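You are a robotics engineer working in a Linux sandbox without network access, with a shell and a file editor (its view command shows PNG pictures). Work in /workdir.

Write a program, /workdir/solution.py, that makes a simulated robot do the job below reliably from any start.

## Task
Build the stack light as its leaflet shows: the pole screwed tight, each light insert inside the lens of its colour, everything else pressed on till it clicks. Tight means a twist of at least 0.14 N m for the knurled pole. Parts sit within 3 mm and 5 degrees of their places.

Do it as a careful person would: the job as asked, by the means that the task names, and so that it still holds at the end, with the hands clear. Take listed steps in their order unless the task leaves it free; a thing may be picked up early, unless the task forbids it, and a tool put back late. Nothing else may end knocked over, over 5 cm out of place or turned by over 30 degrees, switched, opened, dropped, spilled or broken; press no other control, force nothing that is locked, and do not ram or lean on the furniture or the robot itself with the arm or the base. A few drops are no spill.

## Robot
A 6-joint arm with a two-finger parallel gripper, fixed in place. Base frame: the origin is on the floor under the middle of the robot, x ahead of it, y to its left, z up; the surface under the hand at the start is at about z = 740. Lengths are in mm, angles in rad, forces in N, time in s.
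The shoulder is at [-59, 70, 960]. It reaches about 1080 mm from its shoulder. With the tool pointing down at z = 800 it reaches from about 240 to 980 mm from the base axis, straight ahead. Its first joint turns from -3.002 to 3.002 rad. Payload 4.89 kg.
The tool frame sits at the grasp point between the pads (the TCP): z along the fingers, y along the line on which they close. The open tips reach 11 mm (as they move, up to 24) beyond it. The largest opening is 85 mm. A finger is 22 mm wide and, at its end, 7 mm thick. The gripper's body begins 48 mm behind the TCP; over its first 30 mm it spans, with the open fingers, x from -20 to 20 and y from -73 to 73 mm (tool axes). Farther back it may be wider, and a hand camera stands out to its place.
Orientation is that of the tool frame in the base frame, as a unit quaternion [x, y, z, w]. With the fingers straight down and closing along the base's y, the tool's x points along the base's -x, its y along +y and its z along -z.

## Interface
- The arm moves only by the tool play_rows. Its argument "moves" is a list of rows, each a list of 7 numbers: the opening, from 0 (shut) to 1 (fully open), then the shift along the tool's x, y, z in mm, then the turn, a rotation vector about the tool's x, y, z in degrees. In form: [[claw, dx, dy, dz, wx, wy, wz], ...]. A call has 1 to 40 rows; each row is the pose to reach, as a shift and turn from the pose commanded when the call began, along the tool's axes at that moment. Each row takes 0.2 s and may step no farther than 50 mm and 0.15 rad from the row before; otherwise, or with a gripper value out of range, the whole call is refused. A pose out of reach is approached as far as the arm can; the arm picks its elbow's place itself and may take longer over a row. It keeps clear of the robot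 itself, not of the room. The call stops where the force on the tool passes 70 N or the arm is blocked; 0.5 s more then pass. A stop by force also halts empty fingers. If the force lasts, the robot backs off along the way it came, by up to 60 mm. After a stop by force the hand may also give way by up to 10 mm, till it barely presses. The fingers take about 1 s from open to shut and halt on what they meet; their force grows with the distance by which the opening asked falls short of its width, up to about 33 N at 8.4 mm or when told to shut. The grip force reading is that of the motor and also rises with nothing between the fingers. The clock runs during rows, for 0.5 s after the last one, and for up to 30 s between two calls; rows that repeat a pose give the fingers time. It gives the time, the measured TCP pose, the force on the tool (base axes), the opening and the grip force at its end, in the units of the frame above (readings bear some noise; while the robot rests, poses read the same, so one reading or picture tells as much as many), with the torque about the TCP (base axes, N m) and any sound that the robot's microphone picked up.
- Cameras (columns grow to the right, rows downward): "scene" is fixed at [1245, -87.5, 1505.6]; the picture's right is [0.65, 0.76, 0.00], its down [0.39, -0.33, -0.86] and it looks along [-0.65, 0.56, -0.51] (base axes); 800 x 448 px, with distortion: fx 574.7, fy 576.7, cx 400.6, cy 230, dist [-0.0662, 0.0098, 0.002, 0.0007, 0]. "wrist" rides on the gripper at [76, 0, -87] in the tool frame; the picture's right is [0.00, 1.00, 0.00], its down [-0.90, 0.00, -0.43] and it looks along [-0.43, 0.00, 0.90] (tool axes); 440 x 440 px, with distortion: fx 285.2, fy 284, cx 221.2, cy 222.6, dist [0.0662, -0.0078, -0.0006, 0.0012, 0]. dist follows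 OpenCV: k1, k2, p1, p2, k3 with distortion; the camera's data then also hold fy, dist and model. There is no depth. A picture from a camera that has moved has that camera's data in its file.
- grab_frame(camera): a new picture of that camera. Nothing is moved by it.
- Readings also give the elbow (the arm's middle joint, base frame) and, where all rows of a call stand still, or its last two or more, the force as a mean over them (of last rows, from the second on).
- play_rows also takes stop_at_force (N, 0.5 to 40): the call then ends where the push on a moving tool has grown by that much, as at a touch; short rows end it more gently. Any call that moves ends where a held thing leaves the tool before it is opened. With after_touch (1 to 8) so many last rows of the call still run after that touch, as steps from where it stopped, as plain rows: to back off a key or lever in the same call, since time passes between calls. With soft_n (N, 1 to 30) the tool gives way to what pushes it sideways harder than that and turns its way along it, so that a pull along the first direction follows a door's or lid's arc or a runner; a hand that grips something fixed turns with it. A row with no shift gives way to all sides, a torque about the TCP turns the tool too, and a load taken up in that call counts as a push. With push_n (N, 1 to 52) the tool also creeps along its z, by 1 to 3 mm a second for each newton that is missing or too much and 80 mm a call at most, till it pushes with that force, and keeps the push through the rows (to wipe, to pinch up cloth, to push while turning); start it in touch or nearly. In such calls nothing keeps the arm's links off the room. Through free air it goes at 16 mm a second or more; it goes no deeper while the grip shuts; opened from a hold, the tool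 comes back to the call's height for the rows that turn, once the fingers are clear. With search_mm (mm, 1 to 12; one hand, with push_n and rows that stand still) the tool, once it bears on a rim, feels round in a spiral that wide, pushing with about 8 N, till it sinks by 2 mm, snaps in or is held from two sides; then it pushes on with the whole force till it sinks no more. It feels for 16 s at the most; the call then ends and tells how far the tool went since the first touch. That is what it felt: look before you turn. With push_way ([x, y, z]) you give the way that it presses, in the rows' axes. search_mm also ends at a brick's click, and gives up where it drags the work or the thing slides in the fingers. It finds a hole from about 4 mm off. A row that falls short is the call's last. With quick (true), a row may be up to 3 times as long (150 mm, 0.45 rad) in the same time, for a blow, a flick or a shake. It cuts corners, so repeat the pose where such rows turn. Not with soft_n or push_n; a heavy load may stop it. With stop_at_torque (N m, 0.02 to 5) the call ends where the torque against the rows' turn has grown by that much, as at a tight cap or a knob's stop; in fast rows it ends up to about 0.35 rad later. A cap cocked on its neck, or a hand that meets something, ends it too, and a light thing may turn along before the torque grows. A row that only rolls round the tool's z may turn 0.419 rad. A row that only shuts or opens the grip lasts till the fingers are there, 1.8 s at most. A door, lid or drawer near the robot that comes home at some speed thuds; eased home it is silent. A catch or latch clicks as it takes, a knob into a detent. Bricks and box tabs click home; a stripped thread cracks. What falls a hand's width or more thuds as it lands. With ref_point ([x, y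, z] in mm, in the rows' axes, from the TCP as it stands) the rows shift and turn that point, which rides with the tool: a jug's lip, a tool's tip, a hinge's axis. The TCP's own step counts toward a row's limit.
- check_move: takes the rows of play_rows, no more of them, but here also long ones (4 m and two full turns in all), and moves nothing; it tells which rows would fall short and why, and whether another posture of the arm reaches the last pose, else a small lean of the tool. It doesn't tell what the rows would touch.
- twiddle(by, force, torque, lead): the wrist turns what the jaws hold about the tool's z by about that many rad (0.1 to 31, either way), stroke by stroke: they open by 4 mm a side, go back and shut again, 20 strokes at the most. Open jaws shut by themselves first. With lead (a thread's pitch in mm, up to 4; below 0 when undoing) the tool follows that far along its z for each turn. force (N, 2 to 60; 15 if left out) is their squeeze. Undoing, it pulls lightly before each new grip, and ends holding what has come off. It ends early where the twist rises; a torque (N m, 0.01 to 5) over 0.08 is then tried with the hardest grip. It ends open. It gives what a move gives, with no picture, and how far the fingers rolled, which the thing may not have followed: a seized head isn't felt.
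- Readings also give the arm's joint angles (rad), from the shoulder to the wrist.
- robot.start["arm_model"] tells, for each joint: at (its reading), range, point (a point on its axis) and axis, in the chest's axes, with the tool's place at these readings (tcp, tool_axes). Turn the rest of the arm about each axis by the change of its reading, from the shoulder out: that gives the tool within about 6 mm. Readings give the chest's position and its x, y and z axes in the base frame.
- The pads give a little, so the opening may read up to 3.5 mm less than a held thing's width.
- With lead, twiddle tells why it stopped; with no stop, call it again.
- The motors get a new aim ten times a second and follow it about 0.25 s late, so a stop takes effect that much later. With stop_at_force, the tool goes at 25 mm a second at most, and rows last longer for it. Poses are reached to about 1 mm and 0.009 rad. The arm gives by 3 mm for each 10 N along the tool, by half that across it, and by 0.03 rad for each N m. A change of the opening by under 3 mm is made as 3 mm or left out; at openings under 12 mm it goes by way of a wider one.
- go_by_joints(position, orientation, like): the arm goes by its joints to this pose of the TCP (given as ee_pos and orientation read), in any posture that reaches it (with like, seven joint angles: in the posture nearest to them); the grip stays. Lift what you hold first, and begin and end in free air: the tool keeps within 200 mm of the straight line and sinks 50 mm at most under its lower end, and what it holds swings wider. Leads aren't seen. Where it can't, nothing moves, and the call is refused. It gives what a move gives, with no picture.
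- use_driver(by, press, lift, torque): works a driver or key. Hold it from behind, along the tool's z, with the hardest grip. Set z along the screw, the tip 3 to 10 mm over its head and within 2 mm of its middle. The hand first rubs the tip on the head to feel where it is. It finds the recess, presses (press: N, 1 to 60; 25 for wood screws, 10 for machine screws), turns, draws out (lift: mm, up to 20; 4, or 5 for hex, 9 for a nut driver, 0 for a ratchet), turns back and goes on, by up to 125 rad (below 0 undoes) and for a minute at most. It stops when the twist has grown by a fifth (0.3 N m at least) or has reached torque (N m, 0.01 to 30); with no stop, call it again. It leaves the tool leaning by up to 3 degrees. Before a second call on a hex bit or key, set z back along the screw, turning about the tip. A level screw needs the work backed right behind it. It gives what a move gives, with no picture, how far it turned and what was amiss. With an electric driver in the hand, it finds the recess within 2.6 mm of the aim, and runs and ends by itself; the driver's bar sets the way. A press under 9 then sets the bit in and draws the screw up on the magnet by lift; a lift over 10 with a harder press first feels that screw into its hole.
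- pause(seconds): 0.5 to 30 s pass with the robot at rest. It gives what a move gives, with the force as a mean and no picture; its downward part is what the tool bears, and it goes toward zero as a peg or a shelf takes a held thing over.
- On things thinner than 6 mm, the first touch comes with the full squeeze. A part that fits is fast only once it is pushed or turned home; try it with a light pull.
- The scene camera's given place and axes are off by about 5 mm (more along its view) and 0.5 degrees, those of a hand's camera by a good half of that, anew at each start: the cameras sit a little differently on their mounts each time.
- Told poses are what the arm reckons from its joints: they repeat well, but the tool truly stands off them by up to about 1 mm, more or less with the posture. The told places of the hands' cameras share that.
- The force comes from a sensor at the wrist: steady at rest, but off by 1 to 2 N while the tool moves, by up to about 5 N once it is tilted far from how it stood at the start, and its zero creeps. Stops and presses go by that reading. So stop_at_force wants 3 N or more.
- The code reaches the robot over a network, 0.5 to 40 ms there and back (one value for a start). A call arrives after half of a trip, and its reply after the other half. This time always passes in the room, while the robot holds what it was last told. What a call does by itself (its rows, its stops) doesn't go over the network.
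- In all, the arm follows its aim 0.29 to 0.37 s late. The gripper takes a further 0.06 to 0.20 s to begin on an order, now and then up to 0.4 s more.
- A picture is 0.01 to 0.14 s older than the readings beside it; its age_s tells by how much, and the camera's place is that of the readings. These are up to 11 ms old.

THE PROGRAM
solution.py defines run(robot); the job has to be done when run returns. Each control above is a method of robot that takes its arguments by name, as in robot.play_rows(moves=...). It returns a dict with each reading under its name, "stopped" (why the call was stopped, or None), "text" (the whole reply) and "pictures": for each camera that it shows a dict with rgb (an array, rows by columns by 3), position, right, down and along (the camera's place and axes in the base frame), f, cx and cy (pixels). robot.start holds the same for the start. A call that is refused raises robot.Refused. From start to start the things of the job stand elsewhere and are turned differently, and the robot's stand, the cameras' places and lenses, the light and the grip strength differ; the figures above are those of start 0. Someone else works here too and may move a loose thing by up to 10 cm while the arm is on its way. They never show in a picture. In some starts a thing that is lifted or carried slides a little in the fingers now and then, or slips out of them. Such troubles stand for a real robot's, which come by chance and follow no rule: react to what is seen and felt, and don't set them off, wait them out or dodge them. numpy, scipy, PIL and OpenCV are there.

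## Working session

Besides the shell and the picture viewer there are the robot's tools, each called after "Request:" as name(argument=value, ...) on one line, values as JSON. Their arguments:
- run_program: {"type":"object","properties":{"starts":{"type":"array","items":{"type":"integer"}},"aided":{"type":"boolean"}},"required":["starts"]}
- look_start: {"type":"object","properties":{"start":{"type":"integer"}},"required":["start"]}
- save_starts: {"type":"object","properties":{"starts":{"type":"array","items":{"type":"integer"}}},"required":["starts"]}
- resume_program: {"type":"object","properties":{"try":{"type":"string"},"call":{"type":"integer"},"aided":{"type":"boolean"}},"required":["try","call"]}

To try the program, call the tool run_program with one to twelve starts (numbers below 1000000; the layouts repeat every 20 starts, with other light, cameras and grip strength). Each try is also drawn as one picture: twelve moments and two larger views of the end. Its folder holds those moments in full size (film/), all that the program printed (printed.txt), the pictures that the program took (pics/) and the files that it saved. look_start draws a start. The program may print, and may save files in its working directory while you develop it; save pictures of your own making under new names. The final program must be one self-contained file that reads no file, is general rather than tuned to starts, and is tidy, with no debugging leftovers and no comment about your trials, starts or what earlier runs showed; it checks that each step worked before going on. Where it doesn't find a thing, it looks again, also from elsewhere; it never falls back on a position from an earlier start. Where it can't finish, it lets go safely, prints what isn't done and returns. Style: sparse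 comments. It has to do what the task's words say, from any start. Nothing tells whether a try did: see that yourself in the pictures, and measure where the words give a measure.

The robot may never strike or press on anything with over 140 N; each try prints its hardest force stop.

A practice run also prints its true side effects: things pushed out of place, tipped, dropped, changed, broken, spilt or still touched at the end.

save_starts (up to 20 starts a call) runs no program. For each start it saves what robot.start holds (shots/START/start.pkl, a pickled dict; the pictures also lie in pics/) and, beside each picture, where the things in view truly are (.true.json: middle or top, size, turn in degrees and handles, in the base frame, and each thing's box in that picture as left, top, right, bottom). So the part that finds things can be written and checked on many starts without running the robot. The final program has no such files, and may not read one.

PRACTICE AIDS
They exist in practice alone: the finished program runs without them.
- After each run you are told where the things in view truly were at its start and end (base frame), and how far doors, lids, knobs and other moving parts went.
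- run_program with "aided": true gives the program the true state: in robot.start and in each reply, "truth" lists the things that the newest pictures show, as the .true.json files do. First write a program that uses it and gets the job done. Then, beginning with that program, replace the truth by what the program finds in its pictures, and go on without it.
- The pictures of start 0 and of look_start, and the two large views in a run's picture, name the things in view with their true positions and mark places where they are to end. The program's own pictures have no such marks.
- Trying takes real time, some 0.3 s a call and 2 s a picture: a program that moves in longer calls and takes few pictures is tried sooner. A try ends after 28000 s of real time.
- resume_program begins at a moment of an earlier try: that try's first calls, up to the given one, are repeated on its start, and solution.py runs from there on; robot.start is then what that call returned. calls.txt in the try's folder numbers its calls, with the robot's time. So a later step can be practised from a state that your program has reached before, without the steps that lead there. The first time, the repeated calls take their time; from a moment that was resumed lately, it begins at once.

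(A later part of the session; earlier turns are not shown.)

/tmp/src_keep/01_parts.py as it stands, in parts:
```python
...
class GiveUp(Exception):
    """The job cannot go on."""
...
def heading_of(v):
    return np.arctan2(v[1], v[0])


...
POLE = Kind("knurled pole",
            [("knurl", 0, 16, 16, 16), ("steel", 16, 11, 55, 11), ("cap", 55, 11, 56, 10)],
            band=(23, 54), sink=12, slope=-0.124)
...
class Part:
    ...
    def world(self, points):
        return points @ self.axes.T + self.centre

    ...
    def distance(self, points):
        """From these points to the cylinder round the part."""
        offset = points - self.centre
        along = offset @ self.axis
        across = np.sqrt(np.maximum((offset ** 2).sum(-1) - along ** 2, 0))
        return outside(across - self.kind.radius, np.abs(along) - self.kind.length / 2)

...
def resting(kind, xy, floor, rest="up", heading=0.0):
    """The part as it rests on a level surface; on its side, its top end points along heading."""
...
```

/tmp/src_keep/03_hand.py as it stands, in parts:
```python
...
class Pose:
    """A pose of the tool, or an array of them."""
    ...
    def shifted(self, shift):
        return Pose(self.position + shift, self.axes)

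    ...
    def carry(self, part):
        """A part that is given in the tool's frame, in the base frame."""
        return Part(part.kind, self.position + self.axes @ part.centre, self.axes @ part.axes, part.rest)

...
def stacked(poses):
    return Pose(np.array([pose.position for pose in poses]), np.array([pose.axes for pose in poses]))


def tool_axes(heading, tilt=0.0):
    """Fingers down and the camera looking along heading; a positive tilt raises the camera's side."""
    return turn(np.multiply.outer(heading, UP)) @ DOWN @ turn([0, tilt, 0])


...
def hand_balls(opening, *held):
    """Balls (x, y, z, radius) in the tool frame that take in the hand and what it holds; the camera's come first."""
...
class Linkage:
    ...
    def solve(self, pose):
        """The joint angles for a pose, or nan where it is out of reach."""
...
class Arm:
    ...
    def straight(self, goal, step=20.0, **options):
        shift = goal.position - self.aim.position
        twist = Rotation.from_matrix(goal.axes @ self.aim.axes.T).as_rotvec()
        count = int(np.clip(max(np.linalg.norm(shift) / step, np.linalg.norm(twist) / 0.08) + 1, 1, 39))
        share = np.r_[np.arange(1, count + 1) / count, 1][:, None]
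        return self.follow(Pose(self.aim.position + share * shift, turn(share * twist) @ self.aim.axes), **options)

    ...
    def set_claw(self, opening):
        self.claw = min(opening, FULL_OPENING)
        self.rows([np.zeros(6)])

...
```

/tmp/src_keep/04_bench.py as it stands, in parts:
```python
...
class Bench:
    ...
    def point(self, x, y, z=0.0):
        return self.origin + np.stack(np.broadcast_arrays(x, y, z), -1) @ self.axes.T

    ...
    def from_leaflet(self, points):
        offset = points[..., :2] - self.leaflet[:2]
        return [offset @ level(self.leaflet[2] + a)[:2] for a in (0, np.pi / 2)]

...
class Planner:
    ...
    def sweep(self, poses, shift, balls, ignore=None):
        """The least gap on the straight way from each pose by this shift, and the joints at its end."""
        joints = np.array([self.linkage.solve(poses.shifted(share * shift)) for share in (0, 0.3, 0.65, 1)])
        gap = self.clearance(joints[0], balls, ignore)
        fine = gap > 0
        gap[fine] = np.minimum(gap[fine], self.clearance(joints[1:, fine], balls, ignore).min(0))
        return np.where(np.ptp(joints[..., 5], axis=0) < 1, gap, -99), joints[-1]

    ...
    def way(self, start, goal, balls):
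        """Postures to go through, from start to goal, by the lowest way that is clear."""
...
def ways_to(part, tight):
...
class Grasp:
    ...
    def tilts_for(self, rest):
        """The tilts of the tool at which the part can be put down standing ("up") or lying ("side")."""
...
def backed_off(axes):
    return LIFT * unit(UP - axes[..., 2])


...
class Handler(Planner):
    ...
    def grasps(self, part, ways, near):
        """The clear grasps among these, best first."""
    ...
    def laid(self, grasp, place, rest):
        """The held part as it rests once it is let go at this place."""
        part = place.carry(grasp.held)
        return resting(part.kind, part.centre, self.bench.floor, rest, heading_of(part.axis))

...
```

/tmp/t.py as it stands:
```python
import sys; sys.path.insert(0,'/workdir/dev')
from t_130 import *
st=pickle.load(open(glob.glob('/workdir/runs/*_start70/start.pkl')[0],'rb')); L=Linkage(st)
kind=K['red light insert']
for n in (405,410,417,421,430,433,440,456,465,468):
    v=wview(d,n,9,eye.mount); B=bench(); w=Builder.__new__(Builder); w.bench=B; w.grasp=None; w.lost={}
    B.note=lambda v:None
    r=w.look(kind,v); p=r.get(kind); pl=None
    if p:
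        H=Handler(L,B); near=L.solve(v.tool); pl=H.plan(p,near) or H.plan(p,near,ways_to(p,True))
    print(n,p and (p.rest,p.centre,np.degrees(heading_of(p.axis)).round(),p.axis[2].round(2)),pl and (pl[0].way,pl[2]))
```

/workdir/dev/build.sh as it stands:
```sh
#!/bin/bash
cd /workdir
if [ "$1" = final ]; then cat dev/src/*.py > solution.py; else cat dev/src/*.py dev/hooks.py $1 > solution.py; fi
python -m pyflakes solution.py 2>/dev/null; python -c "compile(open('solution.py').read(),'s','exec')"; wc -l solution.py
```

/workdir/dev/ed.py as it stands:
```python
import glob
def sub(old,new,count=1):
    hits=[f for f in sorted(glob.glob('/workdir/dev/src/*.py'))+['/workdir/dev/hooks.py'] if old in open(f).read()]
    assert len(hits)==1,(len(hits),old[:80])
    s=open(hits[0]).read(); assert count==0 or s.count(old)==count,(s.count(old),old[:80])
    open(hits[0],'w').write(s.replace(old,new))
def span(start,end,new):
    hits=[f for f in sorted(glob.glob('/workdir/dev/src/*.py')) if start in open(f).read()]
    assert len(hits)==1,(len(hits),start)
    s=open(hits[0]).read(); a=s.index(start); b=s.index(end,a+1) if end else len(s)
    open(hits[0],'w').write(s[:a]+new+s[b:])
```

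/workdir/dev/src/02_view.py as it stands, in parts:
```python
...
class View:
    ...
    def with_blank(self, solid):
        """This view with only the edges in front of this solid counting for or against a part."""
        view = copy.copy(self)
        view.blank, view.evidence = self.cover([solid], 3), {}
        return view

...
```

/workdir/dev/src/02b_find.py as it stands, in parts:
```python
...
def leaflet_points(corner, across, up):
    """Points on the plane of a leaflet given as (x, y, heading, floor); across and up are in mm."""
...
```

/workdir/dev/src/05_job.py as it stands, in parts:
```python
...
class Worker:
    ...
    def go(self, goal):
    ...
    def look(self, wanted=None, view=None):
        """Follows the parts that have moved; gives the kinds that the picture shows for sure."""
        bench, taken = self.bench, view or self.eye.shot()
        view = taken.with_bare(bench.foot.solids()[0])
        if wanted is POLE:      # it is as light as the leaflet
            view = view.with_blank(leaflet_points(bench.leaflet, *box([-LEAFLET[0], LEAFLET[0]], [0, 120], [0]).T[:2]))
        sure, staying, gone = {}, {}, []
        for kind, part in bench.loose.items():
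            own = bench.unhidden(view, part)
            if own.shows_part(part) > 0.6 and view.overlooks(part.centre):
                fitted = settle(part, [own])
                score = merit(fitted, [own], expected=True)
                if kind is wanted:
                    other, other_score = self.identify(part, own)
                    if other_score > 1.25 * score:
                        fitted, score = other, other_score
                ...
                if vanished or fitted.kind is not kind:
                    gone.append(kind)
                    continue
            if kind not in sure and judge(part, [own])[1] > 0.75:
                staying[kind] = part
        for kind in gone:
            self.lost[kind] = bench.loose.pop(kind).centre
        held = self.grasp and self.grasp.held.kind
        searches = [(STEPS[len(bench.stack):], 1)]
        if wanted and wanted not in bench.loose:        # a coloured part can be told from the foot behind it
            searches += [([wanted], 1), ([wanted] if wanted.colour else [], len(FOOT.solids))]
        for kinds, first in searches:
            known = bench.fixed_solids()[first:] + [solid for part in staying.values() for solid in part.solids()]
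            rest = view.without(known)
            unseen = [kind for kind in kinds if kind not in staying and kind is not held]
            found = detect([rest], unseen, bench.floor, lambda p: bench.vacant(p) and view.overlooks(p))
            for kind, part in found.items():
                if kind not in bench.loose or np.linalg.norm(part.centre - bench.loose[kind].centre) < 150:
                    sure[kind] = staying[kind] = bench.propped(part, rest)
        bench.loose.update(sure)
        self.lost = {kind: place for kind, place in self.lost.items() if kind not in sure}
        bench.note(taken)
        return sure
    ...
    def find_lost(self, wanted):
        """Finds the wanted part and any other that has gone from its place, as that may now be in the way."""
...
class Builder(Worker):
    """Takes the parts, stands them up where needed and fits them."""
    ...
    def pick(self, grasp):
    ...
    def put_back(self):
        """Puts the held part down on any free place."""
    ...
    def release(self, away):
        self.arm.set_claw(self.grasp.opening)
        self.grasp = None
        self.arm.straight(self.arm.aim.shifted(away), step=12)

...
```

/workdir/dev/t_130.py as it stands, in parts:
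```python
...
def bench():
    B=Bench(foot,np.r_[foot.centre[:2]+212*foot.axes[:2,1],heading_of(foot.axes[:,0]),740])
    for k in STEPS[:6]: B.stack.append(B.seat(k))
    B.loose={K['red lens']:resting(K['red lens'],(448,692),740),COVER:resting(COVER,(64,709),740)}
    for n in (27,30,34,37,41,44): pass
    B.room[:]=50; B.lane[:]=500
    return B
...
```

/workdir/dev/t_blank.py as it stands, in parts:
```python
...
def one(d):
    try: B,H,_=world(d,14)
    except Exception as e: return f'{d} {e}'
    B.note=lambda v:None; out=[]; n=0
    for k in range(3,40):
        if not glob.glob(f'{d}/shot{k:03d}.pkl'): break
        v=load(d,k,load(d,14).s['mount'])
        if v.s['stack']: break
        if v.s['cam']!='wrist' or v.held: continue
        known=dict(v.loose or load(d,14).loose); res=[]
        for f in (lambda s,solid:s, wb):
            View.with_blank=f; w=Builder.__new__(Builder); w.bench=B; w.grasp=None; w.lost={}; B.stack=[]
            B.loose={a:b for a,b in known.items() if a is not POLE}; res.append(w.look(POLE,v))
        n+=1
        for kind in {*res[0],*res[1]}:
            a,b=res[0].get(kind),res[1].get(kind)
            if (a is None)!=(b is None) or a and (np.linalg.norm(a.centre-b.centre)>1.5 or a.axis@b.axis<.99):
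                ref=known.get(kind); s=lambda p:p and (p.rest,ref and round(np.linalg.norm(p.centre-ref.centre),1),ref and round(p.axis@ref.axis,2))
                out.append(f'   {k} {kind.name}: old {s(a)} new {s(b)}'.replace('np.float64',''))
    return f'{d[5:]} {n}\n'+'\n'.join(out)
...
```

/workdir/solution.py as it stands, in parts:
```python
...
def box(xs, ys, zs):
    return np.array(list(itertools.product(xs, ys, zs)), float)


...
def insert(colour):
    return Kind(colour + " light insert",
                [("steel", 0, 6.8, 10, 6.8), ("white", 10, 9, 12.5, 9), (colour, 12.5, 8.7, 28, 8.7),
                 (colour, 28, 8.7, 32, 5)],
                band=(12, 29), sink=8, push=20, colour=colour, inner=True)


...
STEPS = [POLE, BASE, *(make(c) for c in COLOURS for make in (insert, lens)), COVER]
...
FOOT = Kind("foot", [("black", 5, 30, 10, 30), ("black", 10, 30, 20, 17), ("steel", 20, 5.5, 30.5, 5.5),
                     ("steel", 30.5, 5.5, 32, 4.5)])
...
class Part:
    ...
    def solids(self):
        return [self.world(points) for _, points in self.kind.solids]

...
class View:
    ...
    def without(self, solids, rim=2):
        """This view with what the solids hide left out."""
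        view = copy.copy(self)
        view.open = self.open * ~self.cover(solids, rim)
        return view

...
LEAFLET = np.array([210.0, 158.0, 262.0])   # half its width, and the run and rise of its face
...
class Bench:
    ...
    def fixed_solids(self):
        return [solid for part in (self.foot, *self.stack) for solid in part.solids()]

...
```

View /workdir/view/a.png

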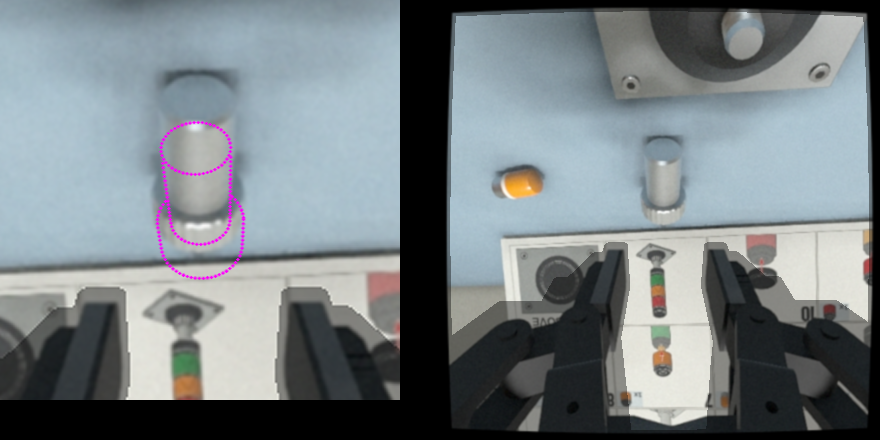

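```bash
cd /workdir; sed 's/range(3,40)/range(14,40)/; s/ if a is not POLE}/}/' dev/t_blank.py > /tmp/t_blank2.py; time python /tmp/t_blank2.py 'runs/022_*' 'runs/025_*' 'runs/029_*' 'runs/028_*' 2>&1 | tr '\n' ';'
cat > dev/x_edge.py <<'E'

# practice only: lay the pole against the leaflet, forget where it is, and stop once it is fitted
import random
_R=random.Random(); _fit=Builder.fit
def _ft(s,kind):
    B=s.bench; _R.seed(int(abs(B.origin[0]*1000)))
    if kind is not POLE: raise GiveUp('test over')
    for _ in range(4):
        try:
            s.find_lost(kind); part=B.loose[kind]
            grasp=next(g for g in s.planner.grasps(part,ways_to(part,False),s.arm.joints) if g.endwise and g.way.tilt==0 or g.tilts_for('side') and abs(g.way.tilt)<.4)
            s.arm.set_claw(grasp.opening); s.go(s.linkage.solve(grasp.pose.shifted(backed_off(grasp.pose.axes)))); s.look(kind)
            s.pick(s.planner.grasps(B.loose[kind],[replace(grasp.way,margin=0)],s.arm.joints)[0]); grasp=s.grasp; opts=[]
            for tilt in grasp.tilts_for('side'):
                for _ in range(1500):
                    c=resting(kind,leaflet_points(B.leaflet,_R.uniform(-170,170),-_R.uniform(15,45))[0],B.floor+1,'side').centre
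                    ax=tool_axes(_R.uniform(0,7),tilt); P=Pose(c-ax@grasp.held.centre,ax)
                    gap=B.distance(P.carry(grasp.held).world(kind.hull)).min()
                    if gap<-2: continue
                    g,_=s.planner.sweep(stacked([P]),backed_off(ax),hand_balls(grasp.width+6))
                    if g.min()>0.5: opts.append((B.from_leaflet(c)[1],P))
            back,P=max(opts,key=lambda o:o[0]); s.go(s.linkage.solve(P.shifted(backed_off(P.axes))))
            s.arm.straight(P,step=4,stop_at_force=4); at=s.planner.laid(s.grasp,s.arm.pose,'side')
            s.grasp=replace(s.grasp,opening=s.grasp.width+6); s.release(backed_off(P.axes))
            print('LAID',round(back),round(np.degrees(heading_of(at.axis)-B.leaflet[2]))); s.lost[kind]=B.point(20,60); break
        except Setback as e:
            print('inject:',e)
            if s.grasp: s.put_back()
    return _fit(s,kind)
Builder.fit=_ft
E
dev/build.sh dev/x_edge.py
```

```text
022_start50 2;022_start51 3;022_start52 2;022_start53 2;022_start54 4;022_start55 2;022_start56 3;022_start57 2;022_start58 3;022_start59 3;022_start60 4;022_start61 5;025_start100 4;025_start101 5;025_start102 2;025_start103 6;025_start104 2;025_start105 4;025_start106 3;025_start107 3;025_start108 4;025_start109 2;025_start110 2;025_start111 5;028_start73 11;028_start74 5;028_start75 2;028_start76 6;028_start77 2;028_start78 8;028_start79 15;028_start80 4;029_start77 13;029_start79 5;029_start81 7;029_start82 9;029_start83 10;029_start84 5;1869 solution.py
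real	2m35.155s
user	4m52.814s
sys	0m2.401s
```

Request:
run_program(starts=[86,89,90,91,92,93], aided=true)

```text
start 86: the program ran to its end; ended at 290 s after 118 calls; force stops 0; side effects: none; picture: runs/034_start86/film.png
truly, at the start (base frame, mm): knurled pole middle [580.0, 718.0, 754.0], turned 162.0 degrees; black terminal base middle [230.0, 537.0, 761.0], turned -106.0 degrees; green light insert middle [222.0, 731.0, 749.0], turned -24.0 degrees; green lens middle [433.0, 760.0, 766.0], turned -16.0 degrees; orange light insert middle [605.0, 618.0, 749.0], turned 149.0 degrees; orange lens middle [172.0, 620.0, 766.0], turned -45.0 degrees; red light insert middle [297.0, 529.0, 749.0], turned 103.0 degrees; red lens middle [465.0, 630.0, 766.0], turned 180.0 degrees; black top cover middle [92.0, 653.0, 748.0], turned -132.0 degrees
truly, at the end (base frame, mm): knurled pole middle [320.0, 625.0, 788.0], turned -148.0 degrees; black terminal base middle [230.0, 537.0, 761.0], turned -106.0 degrees; green light insert middle [222.0, 731.0, 749.0], turned -24.0 degrees; green lens middle [433.0, 760.0, 766.0], turned -16.0 degrees; orange light insert middle [605.0, 618.0, 749.0], turned 149.0 degrees; orange lens middle [172.0, 620.0, 766.0], turned -45.0 degrees; red light insert middle [297.0, 529.0, 749.0], turned 103.0 degrees; red lens middle [465.0, 630.0, 766.0], turned 180.0 degrees; black top cover middle [92.0, 653.0, 748.0], turned -132.0 degrees; stack light leaflet middle [287.0, 925.0, 873.0], turned 2.0 degrees
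LAID -21 -155
Stopped: test over. Not fitted: terminal base, green light insert, green lens, orange light insert, orange lens, red light insert, red lens, top cover.
calls 118 shots 21 time 289.6 cpu 27

start 89: the program ran to its end; ended at 290 s after 115 calls; force stops 0; side effects: none; picture: runs/034_start89/film.png
truly, at the start (base frame, mm): knurled pole middle [505.0, 646.0, 754.0], turned 171.0 degrees; black terminal base middle [295.0, 485.0, 761.0], turned -24.0 degrees; green light insert middle [405.0, 731.0, 749.0], turned -139.0 degrees; green lens middle [385.0, 433.0, 766.0], turned 27.0 degrees; orange light insert middle [709.0, 471.0, 749.0], turned -141.0 degrees; orange lens middle [606.0, 516.0, 766.0], turned -22.0 degrees; red light insert middle [793.0, 379.0, 749.0], turned 108.0 degrees; red lens middle [365.0, 531.0, 766.0], turned 17.0 degrees; black top cover middle [241.0, 594.0, 748.0], turned -122.0 degrees
truly, at the end (base frame, mm): knurled pole middle [491.0, 534.0, 788.0], turned -45.0 degrees; black terminal base middle [295.0, 485.0, 761.0], turned -24.0 degrees; green light insert middle [405.0, 731.0, 749.0], turned -139.0 degrees; green lens middle [385.0, 433.0, 766.0], turned 27.0 degrees; orange light insert middle [709.0, 471.0, 749.0], turned -141.0 degrees; orange lens middle [606.0, 516.0, 766.0], turned -22.0 degrees; red light insert middle [793.0, 379.0, 749.0], turned 108.0 degrees; red lens middle [365.0, 531.0, 766.0], turned 17.0 degrees; black top cover middle [241.0, 594.0, 748.0], turned -122.0 degrees; stack light leaflet middle [771.0, 676.0, 873.0], turned -44.0 degrees; black thumb nut middle [217.0, 766.0, 747.0], turned -135.0 degrees
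LAID -22 201
Stopped: test over. Not fitted: terminal base, green light insert, green lens, orange light insert, orange lens, red light insert, red lens, top cover.
calls 115 shots 22 time 290.4 cpu 31

start 90: the program ran to its end; ended at 281 s after 108 calls; force stops 0; side effects: none; picture: runs/034_start90/film.png
truly, at the start (base frame, mm): knurled pole middle [456.0, 578.0, 754.0], turned 164.0 degrees; black terminal base middle [209.0, 664.0, 761.0], turned 145.0 degrees; green light insert middle [197.0, 775.0, 749.0], turned 170.0 degrees; green lens middle [261.0, 754.0, 766.0], turned 68.0 degrees; orange light insert middle [406.0, 497.0, 749.0], turned 143.0 degrees; orange lens middle [436.0, 824.0, 766.0], turned 174.0 degrees; red light insert middle [494.0, 749.0, 749.0], turned 5.0 degrees; red lens middle [447.0, 692.0, 766.0], turned 151.0 degrees; black top cover middle [64.0, 709.0, 748.0], turned 165.0 degrees; brass cup holder middle [-160.0, 615.0, 763.0], turned -90.0 degrees; brass cup holder middle [-160.0, 670.0, 763.0], turned -90.0 degrees; brass cup holder middle [-100.0, 615.0, 763.0], turned -90.0 degrees; brass cup holder middle [-100.0, 670.0, 763.0], turned -90.0 degrees; red suction cup middle [-155.0, 725.0, 755.0], turned -90.0 degrees; red suction cup middle [-90.0, 725.0, 755.0], turned -90.0 degrees; black thumb nut middle [-38.0, 645.0, 747.0], turned -90.0 degrees
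truly, at the end (base frame, mm): knurled pole middle [320.0, 675.0, 788.0], turned 45.0 degrees; black terminal base middle [209.0, 664.0, 761.0], turned 145.0 degrees; green light insert middle [197.0, 775.0, 749.0], turned 170.0 degrees; green lens middle [261.0, 754.0, 766.0], turned 68.0 degrees; orange light insert middle [406.0, 497.0, 749.0], turned 143.0 degrees; orange lens middle [436.0, 824.0, 766.0], turned 174.0 degrees; red light insert middle [494.0, 749.0, 749.0], turned 5.0 degrees; red lens middle [447.0, 692.0, 766.0], turned 151.0 degrees; black top cover middle [64.0, 709.0, 748.0], turned 165.0 degrees; stack light leaflet middle [318.0, 979.0, 873.0], turned 0.0 degrees
LAID -21 -24
Stopped: test over. Not fitted: terminal base, green light insert, green lens, orange light insert, orange lens, red light insert, red lens, top cover.
calls 108 shots 22 time 280.8 cpu 27

start 91: the program ran to its end; ended at 302 s after 134 calls; force stops 0; side effects: none; picture: runs/034_start91/film.png
truly, at the start (base frame, mm): knurled pole middle [722.0, -628.0, 754.0], turned -77.0 degrees; black terminal base middle [563.0, -114.0, 761.0], turned 165.0 degrees; green light insert middle [359.0, -71.0, 749.0], turned 19.0 degrees; green lens middle [559.0, -416.0, 766.0], turned -131.0 degrees; orange light insert middle [675.0, -338.0, 749.0], turned -60.0 degrees; orange lens middle [708.0, -132.0, 766.0], turned 17.0 degrees; red light insert middle [649.0, -164.0, 749.0], turned -82.0 degrees; red lens middle [659.0, -540.0, 766.0], turned 60.0 degrees; black top cover middle [605.0, -37.0, 748.0], turned 18.0 degrees; black thumb nut middle [545.0, 38.0, 747.0], turned 180.0 degrees; brass cup holder middle [515.0, 100.0,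 763.0], turned -180.0 degrees; brass cup holder middle [570.0, 100.0, 763.0], turned -180.0 degrees; red suction cup middle [625.0, 90.0, 755.0], turned 180.0 degrees; brass cup holder middle [515.0, 160.0, 763.0], turned -180.0 degrees; brass cup holder middle [570.0, 160.0, 763.0], turned -180.0 degrees; red suction cup middle [625.0, 155.0, 755.0], turned 180.0 degrees
truly, at the end (base frame, mm): knurled pole middle [575.0, -320.0, 788.0], turned 103.0 degrees; black terminal base middle [563.0, -114.0, 761.0], turned 165.0 degrees; green light insert middle [359.0, -71.0, 749.0], turned 19.0 degrees; green lens middle [559.0, -416.0, 766.0], turned -131.0 degrees; orange light insert middle [675.0, -338.0, 749.0], turned -60.0 degrees; orange lens middle [708.0, -132.0, 766.0], turned 17.0 degrees; red light insert middle [649.0, -164.0, 749.0], turned -82.0 degrees; red lens middle [659.0, -540.0, 766.0], turned 60.0 degrees; black top cover middle [605.0, -37.0, 748.0], turned 18.0 degrees; stack light leaflet middle [859.0, -283.0, 873.0], turned -87.0 degrees; black thumb nut middle [545.0, 38.0, 747.0], turned 180.0 degrees
LAID -23 -32
Trying again: the knurled pole slipped out of the fingers.
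Stopped: test over. Not fitted: terminal base, green light insert, green lens, orange light insert, orange lens, red light insert, red lens, top cover.
calls 134 shots 25 time 302.4 cpu 31

start 92: the program ran to its end; ended at 255 s after 97 calls; force stops 0; side effects: none; picture: runs/034_start92/film.png
truly, at the start (base frame, mm): knurled pole middle [380.0, 538.0, 754.0], turned 16.0 degrees; black terminal base middle [388.0, 694.0, 761.0], turned 157.0 degrees; green light insert middle [217.0, 884.0, 749.0], turned 140.0 degrees; green lens middle [605.0, 633.0, 766.0], turned -91.0 degrees; orange light insert middle [592.0, 550.0, 749.0], turned -146.0 degrees; orange lens middle [212.0, 673.0, 766.0], turned 110.0 degrees; red light insert middle [345.0, 619.0, 749.0], turned -111.0 degrees; red lens middle [587.0, 725.0, 766.0], turned -91.0 degrees; black top cover middle [303.0, 500.0, 748.0], turned -100.0 degrees; brass cup holder middle [50.0, 615.0, 763.0], turned -90.0 degrees; black thumb nut middle [112.0, 645.0, 747.0], turned -90.0 degrees; brass cup holder middle [-10.0, 615.0, 763.0], turned -90.0 degrees; brass cup holder middle [50.0, 670.0, 763.0], turned -90.0 degrees
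truly, at the end (base frame, mm): knurled pole middle [470.0, 675.0, 788.0], turned 18.0 degrees; black terminal base middle [388.0, 694.0, 761.0], turned 157.0 degrees; green light insert middle [217.0, 884.0, 749.0], turned 140.0 degrees; green lens middle [605.0, 633.0, 766.0], turned -91.0 degrees; orange light insert middle [592.0, 550.0, 749.0], turned -146.0 degrees; orange lens middle [212.0, 673.0, 766.0], turned 110.0 degrees; red light insert middle [345.0, 619.0, 749.0], turned -111.0 degrees; red lens middle [587.0, 725.0, 766.0], turned -91.0 degrees; black top cover middle [303.0, 500.0, 748.0], turned -100.0 degrees; stack light leaflet middle [555.0, 887.0, 873.0], turned -5.0 degrees
LAID -22 -27
Stopped: test over. Not fitted: terminal base, green light insert, green lens, orange light insert, orange lens, red light insert, red lens, top cover.
calls 97 shots 19 time 255.4 cpu 22

start 93: the program ran to its end; ended at 303 s after 118 calls; force stops 0; side effects: none; picture: runs/034_start93/film.png
truly, at the start (base frame, mm): knurled pole middle [401.0, 824.0, 754.0], turned -93.0 degrees; black terminal base middle [171.0, 789.0, 761.0], turned -125.0 degrees; green light insert middle [258.0, 739.0, 749.0], turned 160.0 degrees; green lens middle [480.0, 647.0, 766.0], turned -145.0 degrees; orange light insert middle [501.0, 828.0, 749.0], turned 12.0 degrees; orange lens middle [62.0, 921.0, 766.0], turned 143.0 degrees; red light insert middle [137.0, 546.0, 749.0], turned -76.0 degrees; red lens middle [653.0, 751.0, 766.0], turned 29.0 degrees; black top cover middle [303.0, 608.0, 748.0], turned -91.0 degrees
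truly, at the end (base frame, mm): knurled pole middle [370.0, 725.0, 788.0], turned -162.0 degrees; black terminal base middle [171.0, 789.0, 761.0], turned -125.0 degrees; green light insert middle [258.0, 739.0, 749.0], turned 160.0 degrees; green lens middle [480.0, 647.0, 766.0], turned -145.0 degrees; orange light insert middle [501.0, 828.0, 749.0], turned 12.0 degrees; orange lens middle [62.0, 921.0, 766.0], turned 143.0 degrees; red light insert middle [137.0, 546.0, 749.0], turned -76.0 degrees; red lens middle [653.0, 751.0, 766.0], turned 29.0 degrees; black top cover middle [303.0, 608.0, 748.0], turned -91.0 degrees; stack light leaflet middle [361.0, 1019.0, 873.0], turned 2.0 degrees
LAID -23 -152
Stopped: test over. Not fitted: terminal base, green light insert, green lens, orange light insert, orange lens, red light insert, red lens, top cover.
calls 118 shots 22 time 303.0 cpu 26
```

```bash
cd /workdir; python - <<'E'
import sys; sys.path.insert(0,'dev')
from ed import *
sub('''        if wanted is POLE:      # it is as light as the leaflet
            view = view.with_blank(leaflet_points(bench.leaflet, *box([-LEAFLET[0], LEAFLET[0]], [0, 120], [0]).T[:2]))
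''','''        if wanted is POLE:      # it is as light as the leaflet
            across, up, _ = box([-LEAFLET[0], LEAFLET[0]], [0, 120], [0]).T
            view = view.with_blank(leaflet_points(bench.leaflet, across, up))
''')
sub('''        searches = [(STEPS[len(bench.stack):], 1)]
        if wanted and wanted not in bench.loose:        # a coloured part can be told from the foot behind it
            searches += [([wanted], 1), ([wanted] if wanted.colour else [], len(FOOT.solids))]
        for kinds, first in searches:
            known = bench.fixed_solids()[first:] + [solid for part in staying.values() for solid in part.solids()]
            rest = view.without(known)
''','''        fixed, missing = bench.fixed_solids(), [wanted] if wanted and wanted not in bench.loose else []
        coloured = [kind for kind in missing if kind.colour]        # these can be told from the foot behind them
        for kinds, masked in ((STEPS[len(bench.stack):], fixed[1:]), (missing, fixed[1:]),
                              (coloured, fixed[len(FOOT.solids):])):
            rest = view.without(masked + [solid for part in staying.values() for solid in part.solids()])
''')
E
sed -n '/    def look(self/,/    def look_round/p' dev/src/05_job.py; python /tmp/t.py | head -6; dev/build.sh final; awk 'length>120' solution.py | wc -l; grep -c "pickle\|truth\|_log" solution.py; cp solution.py dev/final_v3.py; cp -r dev/src dev/src_v3
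```

```text
    def look(self, wanted=None, view=None):
        """Follows the parts that have moved; gives the kinds that the picture shows for sure."""
        bench, taken = self.bench, view or self.eye.shot()
        view = taken.with_bare(bench.foot.solids()[0])
        if wanted is POLE:      # it is as light as the leaflet
            across, up, _ = box([-LEAFLET[0], LEAFLET[0]], [0, 120], [0]).T
            view = view.with_blank(leaflet_points(bench.leaflet, across, up))
        sure, staying, gone = {}, {}, []
        for kind, part in bench.loose.items():
            own = bench.unhidden(view, part)
            if own.shows_part(part) > 0.6 and view.overlooks(part.centre):
                fitted = settle(part, [own])
                score = merit(fitted, [own], expected=True)
                if kind is wanted:
                    other, other_score = self.identify(part, own)
                    if other_score > 1.25 * score:
                        fitted, score = other, other_score
                if score:
                    sure[fitted.kind] = staying[fitted.kind] = bench.propped(fitted, own)
                vanished = not score and own.bare_share(part) > 0.7 and edge_support(own, part)[0] < 0.3
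                if vanished or fitted.kind is not kind:
                    gone.append(kind)
                    continue
            if kind not in sure and judge(part, [own])[1] > 0.75:
                staying[kind] = part
        for kind in gone:
            self.lost[kind] = bench.loose.pop(kind).centre
        held = self.grasp and self.grasp.held.kind
        fixed, missing = bench.fixed_solids(), [wanted] if wanted and wanted not in bench.loose else []
        coloured = [kind for kind in missing if kind.colour]        # these can be told from the foot behind them
        for kinds, masked in ((STEPS[len(bench.stack):], fixed[1:]), (missing, fixed[1:]),
                              (coloured, fixed[len(FOOT.solids):])):
            rest = view.without(masked + [solid for part in staying.values() for solid in part.solids()])
            unseen = [kind for kind in kinds if kind not in staying and kind is not held]
            found = detect([rest], unseen, bench.floor, lambda p: bench.vacant(p) and view.overlooks(p))
            for kind, part in found.items():
                if kind not in bench.loose or np.linalg.norm(part.centre - bench.loose[kind].centre) < 150:
                    sure[kind] = staying[kind] = bench.propped(part, rest)
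        bench.loose.update(sure)
        self.lost = {kind: place for kind, place in self.lost.items() if kind not in sure}
        bench.note(taken)
        return sure

    def look_round(self, kind, place):
405 None None
410 ('side', array([356.75, 705.13, 755.  ]), np.float64(-106.0), np.float64(0.0)) None
417 None None
421 ('side', array([356.17, 706.12, 755.  ]), np.float64(-102.0), np.float64(0.0)) None
430 ('side', array([354.25, 694.74, 755.  ]), np.float64(75.0), np.float64(0.0)) None
433 ('side', array([356.68, 703.99, 755.  ]), np.float64(-107.0), np.float64(0.0)) None
1763 solution.py
0
0
```

Request:
run_program(starts=[136,137,138,139,140,141,142,143,144,145,146,147])

```text
start 136: the program ran to its end; ended at 981 s after 485 calls; force stops 0; side effects: none; picture: runs/035_start136/film.png
truly, at the start (base frame, mm): knurled pole middle [200.0, 649.0, 754.0], turned 69.0 degrees; black terminal base middle [267.0, 523.0, 761.0], turned 81.0 degrees; green light insert middle [200.0, 848.0, 749.0], turned -100.0 degrees; green lens middle [487.0, 676.0, 766.0], turned 148.0 degrees; orange light insert middle [303.0, 842.0, 749.0], turned -60.0 degrees; orange lens middle [406.0, 588.0, 766.0], turned 33.0 degrees; red light insert middle [403.0, 786.0, 749.0], turned 21.0 degrees; red lens middle [311.0, 607.0, 766.0], turned 9.0 degrees; black top cover middle [121.0, 818.0, 748.0], turned 14.0 degrees; brass cup holder middle [-160.0, 665.0, 763.0], turned -90.0 degrees; brass cup holder middle [-100.0, 665.0, 763.0], turned -90.0 degrees; brass cup holder middle [-160.0, 720.0, 763.0], turned -90.0 degrees; brass cup holder middle [-100.0, 720.0, 763.0], turned -90.0 degrees; black thumb nut middle [-38.0, 695.0, 747.0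], turned -90.0 degrees; red suction cup middle [-155.0, 775.0, 755.0], turned -90.0 degrees; red suction cup middle [-90.0, 775.0, 755.0], turned -90.0 degrees
truly, at the end (base frame, mm): knurled pole middle [320.0, 725.0, 788.0], turned 27.0 degrees; black terminal base middle [320.0, 725.0, 825.0], turned 81.0 degrees; green lens middle [320.0, 725.0, 862.0], turned 163.0 degrees; orange lens middle [320.0, 725.0, 904.0], turned 125.0 degrees; red lens middle [320.0, 725.0, 947.0], turned 9.0 degrees; black top cover middle [320.0, 725.0, 971.0], turned -1.0 degrees
Trying again: the orange light insert slipped out of the fingers.
Trying again: the orange light insert slipped out of the fingers.
Trying again: the orange lens slipped out of the fingers.

start 137: the program ran to its end; ended at 822 s after 405 calls; force stops 0; side effects: none; picture: runs/035_start137/film.png
truly, at the start (base frame, mm): knurled pole middle [618.0, 608.0, 754.0], turned -122.0 degrees; black terminal base middle [205.0, 585.0, 761.0], turned -40.0 degrees; green light insert middle [309.0, 515.0, 749.0], turned 121.0 degrees; green lens middle [511.0, 579.0, 766.0], turned 51.0 degrees; orange light insert middle [622.0, 713.0, 749.0], turned 170.0 degrees; orange lens middle [452.0, 700.0, 766.0], turned -127.0 degrees; red light insert middle [71.0, 628.0, 749.0], turned 113.0 degrees; red lens middle [306.0, 699.0, 766.0], turned -129.0 degrees; black top cover middle [171.0, 744.0, 748.0], turned -17.0 degrees; red suction cup middle [-55.0, 625.0, 755.0], turned -90.0 degrees; brass cup holder middle [-60.0, 570.0, 763.0], turned -90.0 degrees; brass cup holder middle [0.0, 570.0, 763.0], turned -90.0 degrees; red suction cup middle [10.0, 625.0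, 755.0], turned -90.0 degrees; brass cup holder middle [-60.0, 515.0, 763.0], turned -90.0 degrees; brass cup holder middle [0.0, 515.0, 763.0], turned -90.0 degrees; red suction cup middle [-90.0, 685.0, 755.0], turned -90.0 degrees
truly, at the end (base frame, mm): knurled pole middle [420.0, 575.0, 788.0], turned 64.0 degrees; black terminal base middle [420.0, 575.0, 825.0], turned -57.0 degrees; green lens middle [420.0, 575.0, 862.0], turned 51.0 degrees; orange lens middle [420.0, 575.0, 904.0], turned -126.0 degrees; red lens middle [420.0, 575.0, 946.0], turned -144.0 degrees; black top cover middle [420.0, 575.0, 971.0], turned -47.0 degrees
Trying again: the knurled pole slipped out of the fingers.
Trying again: the fingers did not get the green light insert.
Trying again: the orange lens slipped out of the fingers.

start 138: the program ran to its end; ended at 838 s after 410 calls; force stops 0; side effects: none; picture: runs/035_start138/film.png
truly, at the start (base frame, mm): knurled pole middle [559.0, 649.0, 754.0], turned 144.0 degrees; black terminal base middle [98.0, 820.0, 761.0], turned -87.0 degrees; green light insert middle [242.0, 644.0, 749.0], turned 75.0 degrees; green lens middle [516.0, 486.0, 766.0], turned -154.0 degrees; orange light insert middle [719.0, 784.0, 749.0], turned 4.0 degrees; orange lens middle [565.0, 730.0, 766.0], turned 131.0 degrees; red light insert middle [272.0, 875.0, 749.0], turned -76.0 degrees; red lens middle [433.0, 834.0, 766.0], turned -175.0 degrees; black top cover middle [447.0, 634.0, 748.0], turned 23.0 degrees
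truly, at the end (base frame, mm): knurled pole middle [420.0, 725.0, 788.0], turned 102.0 degrees; black terminal base middle [420.0, 725.0, 825.0], turned -117.0 degrees; green lens middle [420.0, 725.0, 862.0], turned -146.0 degrees; orange lens middle [420.0, 725.0, 904.0], turned 131.0 degrees; red lens middle [420.0, 725.0, 946.0], turned 170.0 degrees; black top cover middle [420.0, 725.0, 971.0], turned 22.0 degrees
Trying again: the fingers did not get the green lens.

start 139: the program ran to its end; ended at 761 s after 382 calls; force stops 0; side effects: none; picture: runs/035_start139/film.png
truly, at the start (base frame, mm): knurled pole middle [243.0, 688.0, 754.0], turned 46.0 degrees; black terminal base middle [243.0, 597.0, 761.0], turned -23.0 degrees; green light insert middle [41.0, 650.0, 749.0], turned 41.0 degrees; green lens middle [584.0, 583.0, 766.0], turned 104.0 degrees; orange light insert middle [661.0, 676.0, 749.0], turned -149.0 degrees; orange lens middle [454.0, 440.0, 766.0], turned -100.0 degrees; red light insert middle [90.0, 569.0, 749.0], turned 164.0 degrees; red lens middle [486.0, 632.0, 766.0], turned -164.0 degrees; black top cover middle [213.0, 445.0, 748.0], turned 116.0 degrees
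truly, at the end (base frame, mm): knurled pole middle [370.0, 625.0, 788.0], turned -10.0 degrees; black terminal base middle [370.0, 625.0, 825.0], turned -38.0 degrees; green lens middle [370.0, 625.0, 862.0], turned 119.0 degrees; orange lens middle [370.0, 625.0, 904.0], turned -85.0 degrees; red lens middle [370.0, 625.0, 946.0], turned -163.0 degrees; black top cover middle [370.0, 625.0, 971.0], turned 116.0 degrees

start 140: the program ran to its end; ended at 792 s after 383 calls; force stops 0; side effects: none; picture: runs/035_start140/film.png
truly, at the start (base frame, mm): knurled pole middle [760.0, 685.0, 754.0], turned 10.0 degrees; black terminal base middle [266.0, 656.0, 761.0], turned 46.0 degrees; green light insert middle [340.0, 556.0, 749.0], turned -8.0 degrees; green lens middle [394.0, 740.0, 766.0], turned -91.0 degrees; orange light insert middle [595.0, 667.0, 749.0], turned -85.0 degrees; orange lens middle [140.0, 553.0, 766.0], turned 113.0 degrees; red light insert middle [493.0, 646.0, 749.0], turned 48.0 degrees; red lens middle [470.0, 773.0, 766.0], turned 62.0 degrees; black top cover middle [411.0, 483.0, 748.0], turned 98.0 degrees
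truly, at the end (base frame, mm): knurled pole middle [420.0, 625.0, 788.0], turned -20.0 degrees; black terminal base middle [420.0, 625.0, 825.0], turned 31.0 degrees; green lens middle [420.0, 625.0, 862.0], turned -91.0 degrees; orange lens middle [420.0, 625.0, 904.0], turned 98.0 degrees; red lens middle [420.0, 625.0, 946.0], turned 62.0 degrees; black top cover middle [420.0, 625.0, 971.0], turned 113.0 degrees

start 141: the program ran to its end; ended at 762 s after 377 calls; force stops 0; side effects: none; picture: runs/035_start141/film.png
truly, at the start (base frame, mm): knurled pole middle [549.0, 677.0, 754.0], turned -150.0 degrees; black terminal base middle [463.0, 584.0, 761.0], turned 120.0 degrees; green light insert middle [201.0, 599.0, 749.0], turned 37.0 degrees; green lens middle [334.0, 506.0, 766.0], turned -149.0 degrees; orange light insert middle [536.0, 521.0, 749.0], turned 138.0 degrees; orange lens middle [466.0, 671.0, 766.0], turned 95.0 degrees; red light insert middle [219.0, 681.0, 749.0], turned 105.0 degrees; red lens middle [368.0, 756.0, 766.0], turned 143.0 degrees; black top cover middle [317.0, 432.0, 748.0], turned 8.0 degrees; black thumb nut middle [12.0, 595.0, 747.0], turned -90.0 degrees; brass cup holder middle [-50.0, 565.0, 763.0], turned -90.0 degrees; brass cup holder middle [-50.0, 620.0, 763.0], turned -90.0 degrees; red suction cup middle [-40.0, 675.0, 755.0], turned -90.0 degrees; brass cup holder middle [-110.0, 565.0, 763.0], turned -90.0 degrees; brass cup holder middle [-110.0, 620.0, 763.0], turned -90.0 degrees; red suction cup middle [-105.0, 675.0, 755.0], turned -90.0 degrees
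truly, at the end (base frame, mm): knurled pole middle [370.0, 625.0, 788.0], turned 25.0 degrees; black terminal base middle [370.0, 625.0, 825.0], turned 135.0 degrees; green lens middle [370.0, 625.0, 862.0], turned -149.0 degrees; orange lens middle [370.0, 625.0, 904.0], turned 95.0 degrees; red lens middle [370.0, 625.0, 946.0], turned 143.0 degrees; black top cover middle [370.0, 625.0, 971.0], turned 22.0 degrees

start 142: the program ran to its end; ended at 664 s after 330 calls; force stops 0; side effects: none; picture: runs/035_start142/film.png
truly, at the start (base frame, mm): knurled pole middle [732.0, 458.0, 754.0], turned -172.0 degrees; black terminal base middle [319.0, 470.0, 761.0], turned 0.0 degrees; green light insert middle [347.0, 585.0, 749.0], turned 143.0 degrees; green lens middle [600.0, 648.0, 766.0], turned 135.0 degrees; orange light insert middle [669.0, 733.0, 749.0], turned 120.0 degrees; orange lens middle [486.0, 742.0, 766.0], turned 151.0 degrees; red light insert middle [172.0, 524.0, 749.0], turned -89.0 degrees; red lens middle [379.0, 731.0, 766.0], turned -87.0 degrees; black top cover middle [260.0, 617.0, 748.0], turned -39.0 degrees; black thumb nut middle [112.0, 595.0, 747.0], turned -90.0 degrees; brass cup holder middle [50.0, 565.0, 763.0], turned -90.0 degrees; brass cup holder middle [50.0, 620.0, 763.0], turned -90.0 degrees; red suction cup middle [60.0, 675.0, 755.0], turned -90.0 degrees; brass cup holder middle [-10.0, 565.0, 763.0], turned -90.0 degrees; brass cup holder middle [-10.0, 620.0, 763.0], turned -90.0 degrees; red suction cup middle [-5.0, 675.0, 755.0], turned -90.0 degrees
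truly, at the end (base frame, mm): knurled pole middle [470.0, 625.0, 788.0], turned -58.0 degrees; black terminal base middle [470.0, 625.0, 825.0], turned -1.0 degrees; green lens middle [470.0, 625.0, 862.0], turned 135.0 degrees; orange lens middle [470.0, 625.0, 904.0], turned 151.0 degrees; red lens middle [470.0, 625.0, 946.0], turned -102.0 degrees; black top cover middle [470.0, 625.0, 971.0], turned -54.0 degrees

start 143: the program ran to its end; ended at 716 s after 371 calls; force stops 0; side effects: none; picture: runs/035_start143/film.png
truly, at the start (base frame, mm): knurled pole middle [491.0, 674.0, 754.0], turned -134.0 degrees; black terminal base middle [272.0, 715.0, 761.0], turned 154.0 degrees; green light insert middle [421.0, 694.0, 749.0], turned 92.0 degrees; green lens middle [607.0, 536.0, 766.0], turned 62.0 degrees; orange light insert middle [443.0, 471.0, 749.0], turned -150.0 degrees; orange lens middle [443.0, 593.0, 766.0], turned 16.0 degrees; red light insert middle [570.0, 748.0, 749.0], turned -29.0 degrees; red lens middle [137.0, 561.0, 766.0], turned -2.0 degrees; black top cover middle [36.0, 743.0, 748.0], turned -168.0 degrees
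truly, at the end (base frame, mm): knurled pole middle [320.0, 575.0, 788.0], turned 65.0 degrees; black terminal base middle [320.0, 575.0, 825.0], turned 139.0 degrees; green lens middle [320.0, 575.0, 862.0], turned 79.0 degrees; orange lens middle [320.0, 575.0, 904.0], turned 30.0 degrees; red lens middle [320.0, 575.0, 946.0], turned -18.0 degrees; black top cover middle [320.0, 575.0, 971.0], turned 161.0 degrees

start 144: the program ran to its end; ended at 731 s after 362 calls; force stops 0; side effects: none; picture: runs/035_start144/film.png
truly, at the start (base frame, mm): knurled pole middle [279.0, 589.0, 754.0], turned 36.0 degrees; black terminal base middle [-50.0, 803.0, 761.0], turned -139.0 degrees; green light insert middle [374.0, 822.0, 749.0], turned -68.0 degrees; green lens middle [524.0, 528.0, 766.0], turned 31.0 degrees; orange light insert middle [155.0, 823.0, 749.0], turned -17.0 degrees; orange lens middle [283.0, 854.0, 766.0], turned -131.0 degrees; red light insert middle [177.0, 892.0, 749.0], turned -59.0 degrees; red lens middle [475.0, 662.0, 766.0], turned 15.0 degrees; black top cover middle [40.0, 811.0, 748.0], turned 44.0 degrees; brass cup holder middle [-150.0, 665.0, 763.0], turned -90.0 degrees; brass cup holder middle [-210.0, 665.0, 763.0], turned -90.0 degrees; brass cup holder middle [-150.0, 720.0, 763.0], turned -90.0 degrees; black thumb nut middle [-88.0, 695.0, 747.0], turned -90.0 degrees; brass cup holder middle [-210.0, 720.0, 763.0], turned -90.0 degrees; red suction cup middle [-140.0, 775.0, 755.0], turned -90.0 degrees; red suction cup middle [-205.0, 775.0, 755.0], turned -90.0 degrees
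truly, at the end (base frame, mm): knurled pole middle [270.0, 725.0, 788.0], turned 90.0 degrees; black terminal base middle [270.0, 725.0, 825.0], turned -168.0 degrees; green lens middle [270.0, 725.0, 862.0], turned 61.0 degrees; orange lens middle [270.0, 725.0, 904.0], turned -131.0 degrees; red lens middle [270.0, 725.0, 946.0], turned 30.0 degrees; black top cover middle [270.0, 725.0, 971.0], turned 29.0 degrees

start 145: the program ran to its end; ended at 803 s after 400 calls; force stops 0; side effects: none; picture: runs/035_start145/film.png
truly, at the start (base frame, mm): knurled pole middle [674.0, 701.0, 754.0], turned 87.0 degrees; black terminal base middle [370.0, 689.0, 761.0], turned -59.0 degrees; green light insert middle [302.0, 547.0, 749.0], turned -131.0 degrees; green lens middle [515.0, 532.0, 766.0], turned 118.0 degrees; orange light insert middle [436.0, 614.0, 749.0], turned 57.0 degrees; orange lens middle [238.0, 595.0, 766.0], turned 103.0 degrees; red light insert middle [80.0, 740.0, 749.0], turned -12.0 degrees; red lens middle [342.0, 477.0, 766.0], turned -16.0 degrees; black top cover middle [190.0, 695.0, 748.0], turned 170.0 degrees; black thumb nut middle [12.0, 545.0, 747.0], turned -90.0 degrees; brass cup holder middle [-50.0, 515.0, 763.0], turned -90.0 degrees; brass cup holder middle [-50.0, 570.0, 763.0], turned -90.0 degrees; red suction cup middle [-40.0, 625.0, 755.0], turned -90.0 degrees; brass cup holder middle [-110.0, 515.0, 763.0], turned -90.0 degrees; brass cup holder middle [-110.0, 570.0, 763.0], turned -90.0 degrees; red suction cup middle [-105.0, 625.0, 755.0], turned -90.0 degrees
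truly, at the end (base frame, mm): knurled pole middle [370.0, 575.0, 788.0], turned 13.0 degrees; black terminal base middle [370.0, 575.0, 825.0], turned -59.0 degrees; green lens middle [370.0, 575.0, 862.0], turned 133.0 degrees; orange lens middle [370.0, 575.0, 904.0], turned 91.0 degrees; red lens middle [370.0, 575.0, 947.0], turned -17.0 degrees; black top cover middle [370.0, 575.0, 971.0], turned 155.0 degrees

start 146: the program ran to its end; ended at 718 s after 352 calls; force stops 0; side effects: none; picture: runs/035_start146/film.png
truly, at the start (base frame, mm): knurled pole middle [580.0, 718.0, 754.0], turned 162.0 degrees; black terminal base middle [230.0, 537.0, 761.0], turned -106.0 degrees; green light insert middle [222.0, 731.0, 749.0], turned -24.0 degrees; green lens middle [434.0, 760.0, 766.0], turned -16.0 degrees; orange light insert middle [606.0, 617.0, 749.0], turned 149.0 degrees; orange lens middle [173.0, 619.0, 766.0], turned -45.0 degrees; red light insert middle [297.0, 529.0, 749.0], turned 103.0 degrees; red lens middle [465.0, 630.0, 766.0], turned 180.0 degrees; black top cover middle [92.0, 653.0, 748.0], turned -132.0 degrees; brass cup holder middle [-100.0, 620.0, 763.0], turned -90.0 degrees; brass cup holder middle [-100.0, 565.0, 763.0], turned -90.0 degrees; red suction cup middle [-90.0, 675.0, 755.0], turned -90.0 degrees; brass cup holder middle [-160.0, 620.0, 763.0], turned -90.0 degrees; brass cup holder middle [-160.0, 565.0, 763.0], turned -90.0 degrees; black thumb nut middle [-38.0, 595.0, 747.0], turned -90.0 degrees; red suction cup middle [-155.0, 675.0, 755.0], turned -90.0 degrees
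truly, at the end (base frame, mm): knurled pole middle [320.0, 625.0, 788.0], turned -46.0 degrees; black terminal base middle [320.0, 625.0, 825.0], turned -106.0 degrees; green lens middle [320.0, 625.0, 862.0], turned -16.0 degrees; orange lens middle [320.0, 625.0, 904.0], turned -60.0 degrees; red lens middle [320.0, 625.0, 946.0], turned -165.0 degrees; black top cover middle [320.0, 625.0, 971.0], turned -147.0 degrees

start 147: the program ran to its end; ended at 822 s after 401 calls; force stops 0; side effects: none; picture: runs/035_start147/film.png
truly, at the start (base frame, mm): knurled pole middle [171.0, 758.0, 754.0], turned -22.0 degrees; black terminal base middle [336.0, 859.0, 761.0], turned -57.0 degrees; green light insert middle [82.0, 787.0, 749.0], turned -57.0 degrees; green lens middle [622.0, 693.0, 766.0], turned -68.0 degrees; orange light insert middle [636.0, 853.0, 749.0], turned -39.0 degrees; orange lens middle [254.0, 814.0, 766.0], turned 174.0 degrees; red light insert middle [4.0, 650.0, 749.0], turned 12.0 degrees; red lens middle [436.0, 811.0, 766.0], turned 61.0 degrees; black top cover middle [149.0, 585.0, 748.0], turned -64.0 degrees
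truly, at the end (base frame, mm): knurled pole middle [320.0, 725.0, 788.0], turned -52.0 degrees; black terminal base middle [320.0, 725.0, 825.0], turned -57.0 degrees; green lens middle [320.0, 725.0, 862.0], turned -52.0 degrees; orange lens middle [320.0, 725.0, 904.0], turned 175.0 degrees; red lens middle [320.0, 725.0, 947.0], turned 61.0 degrees; black top cover middle [320.0, 725.0, 971.0], turned -80.0 degrees
```

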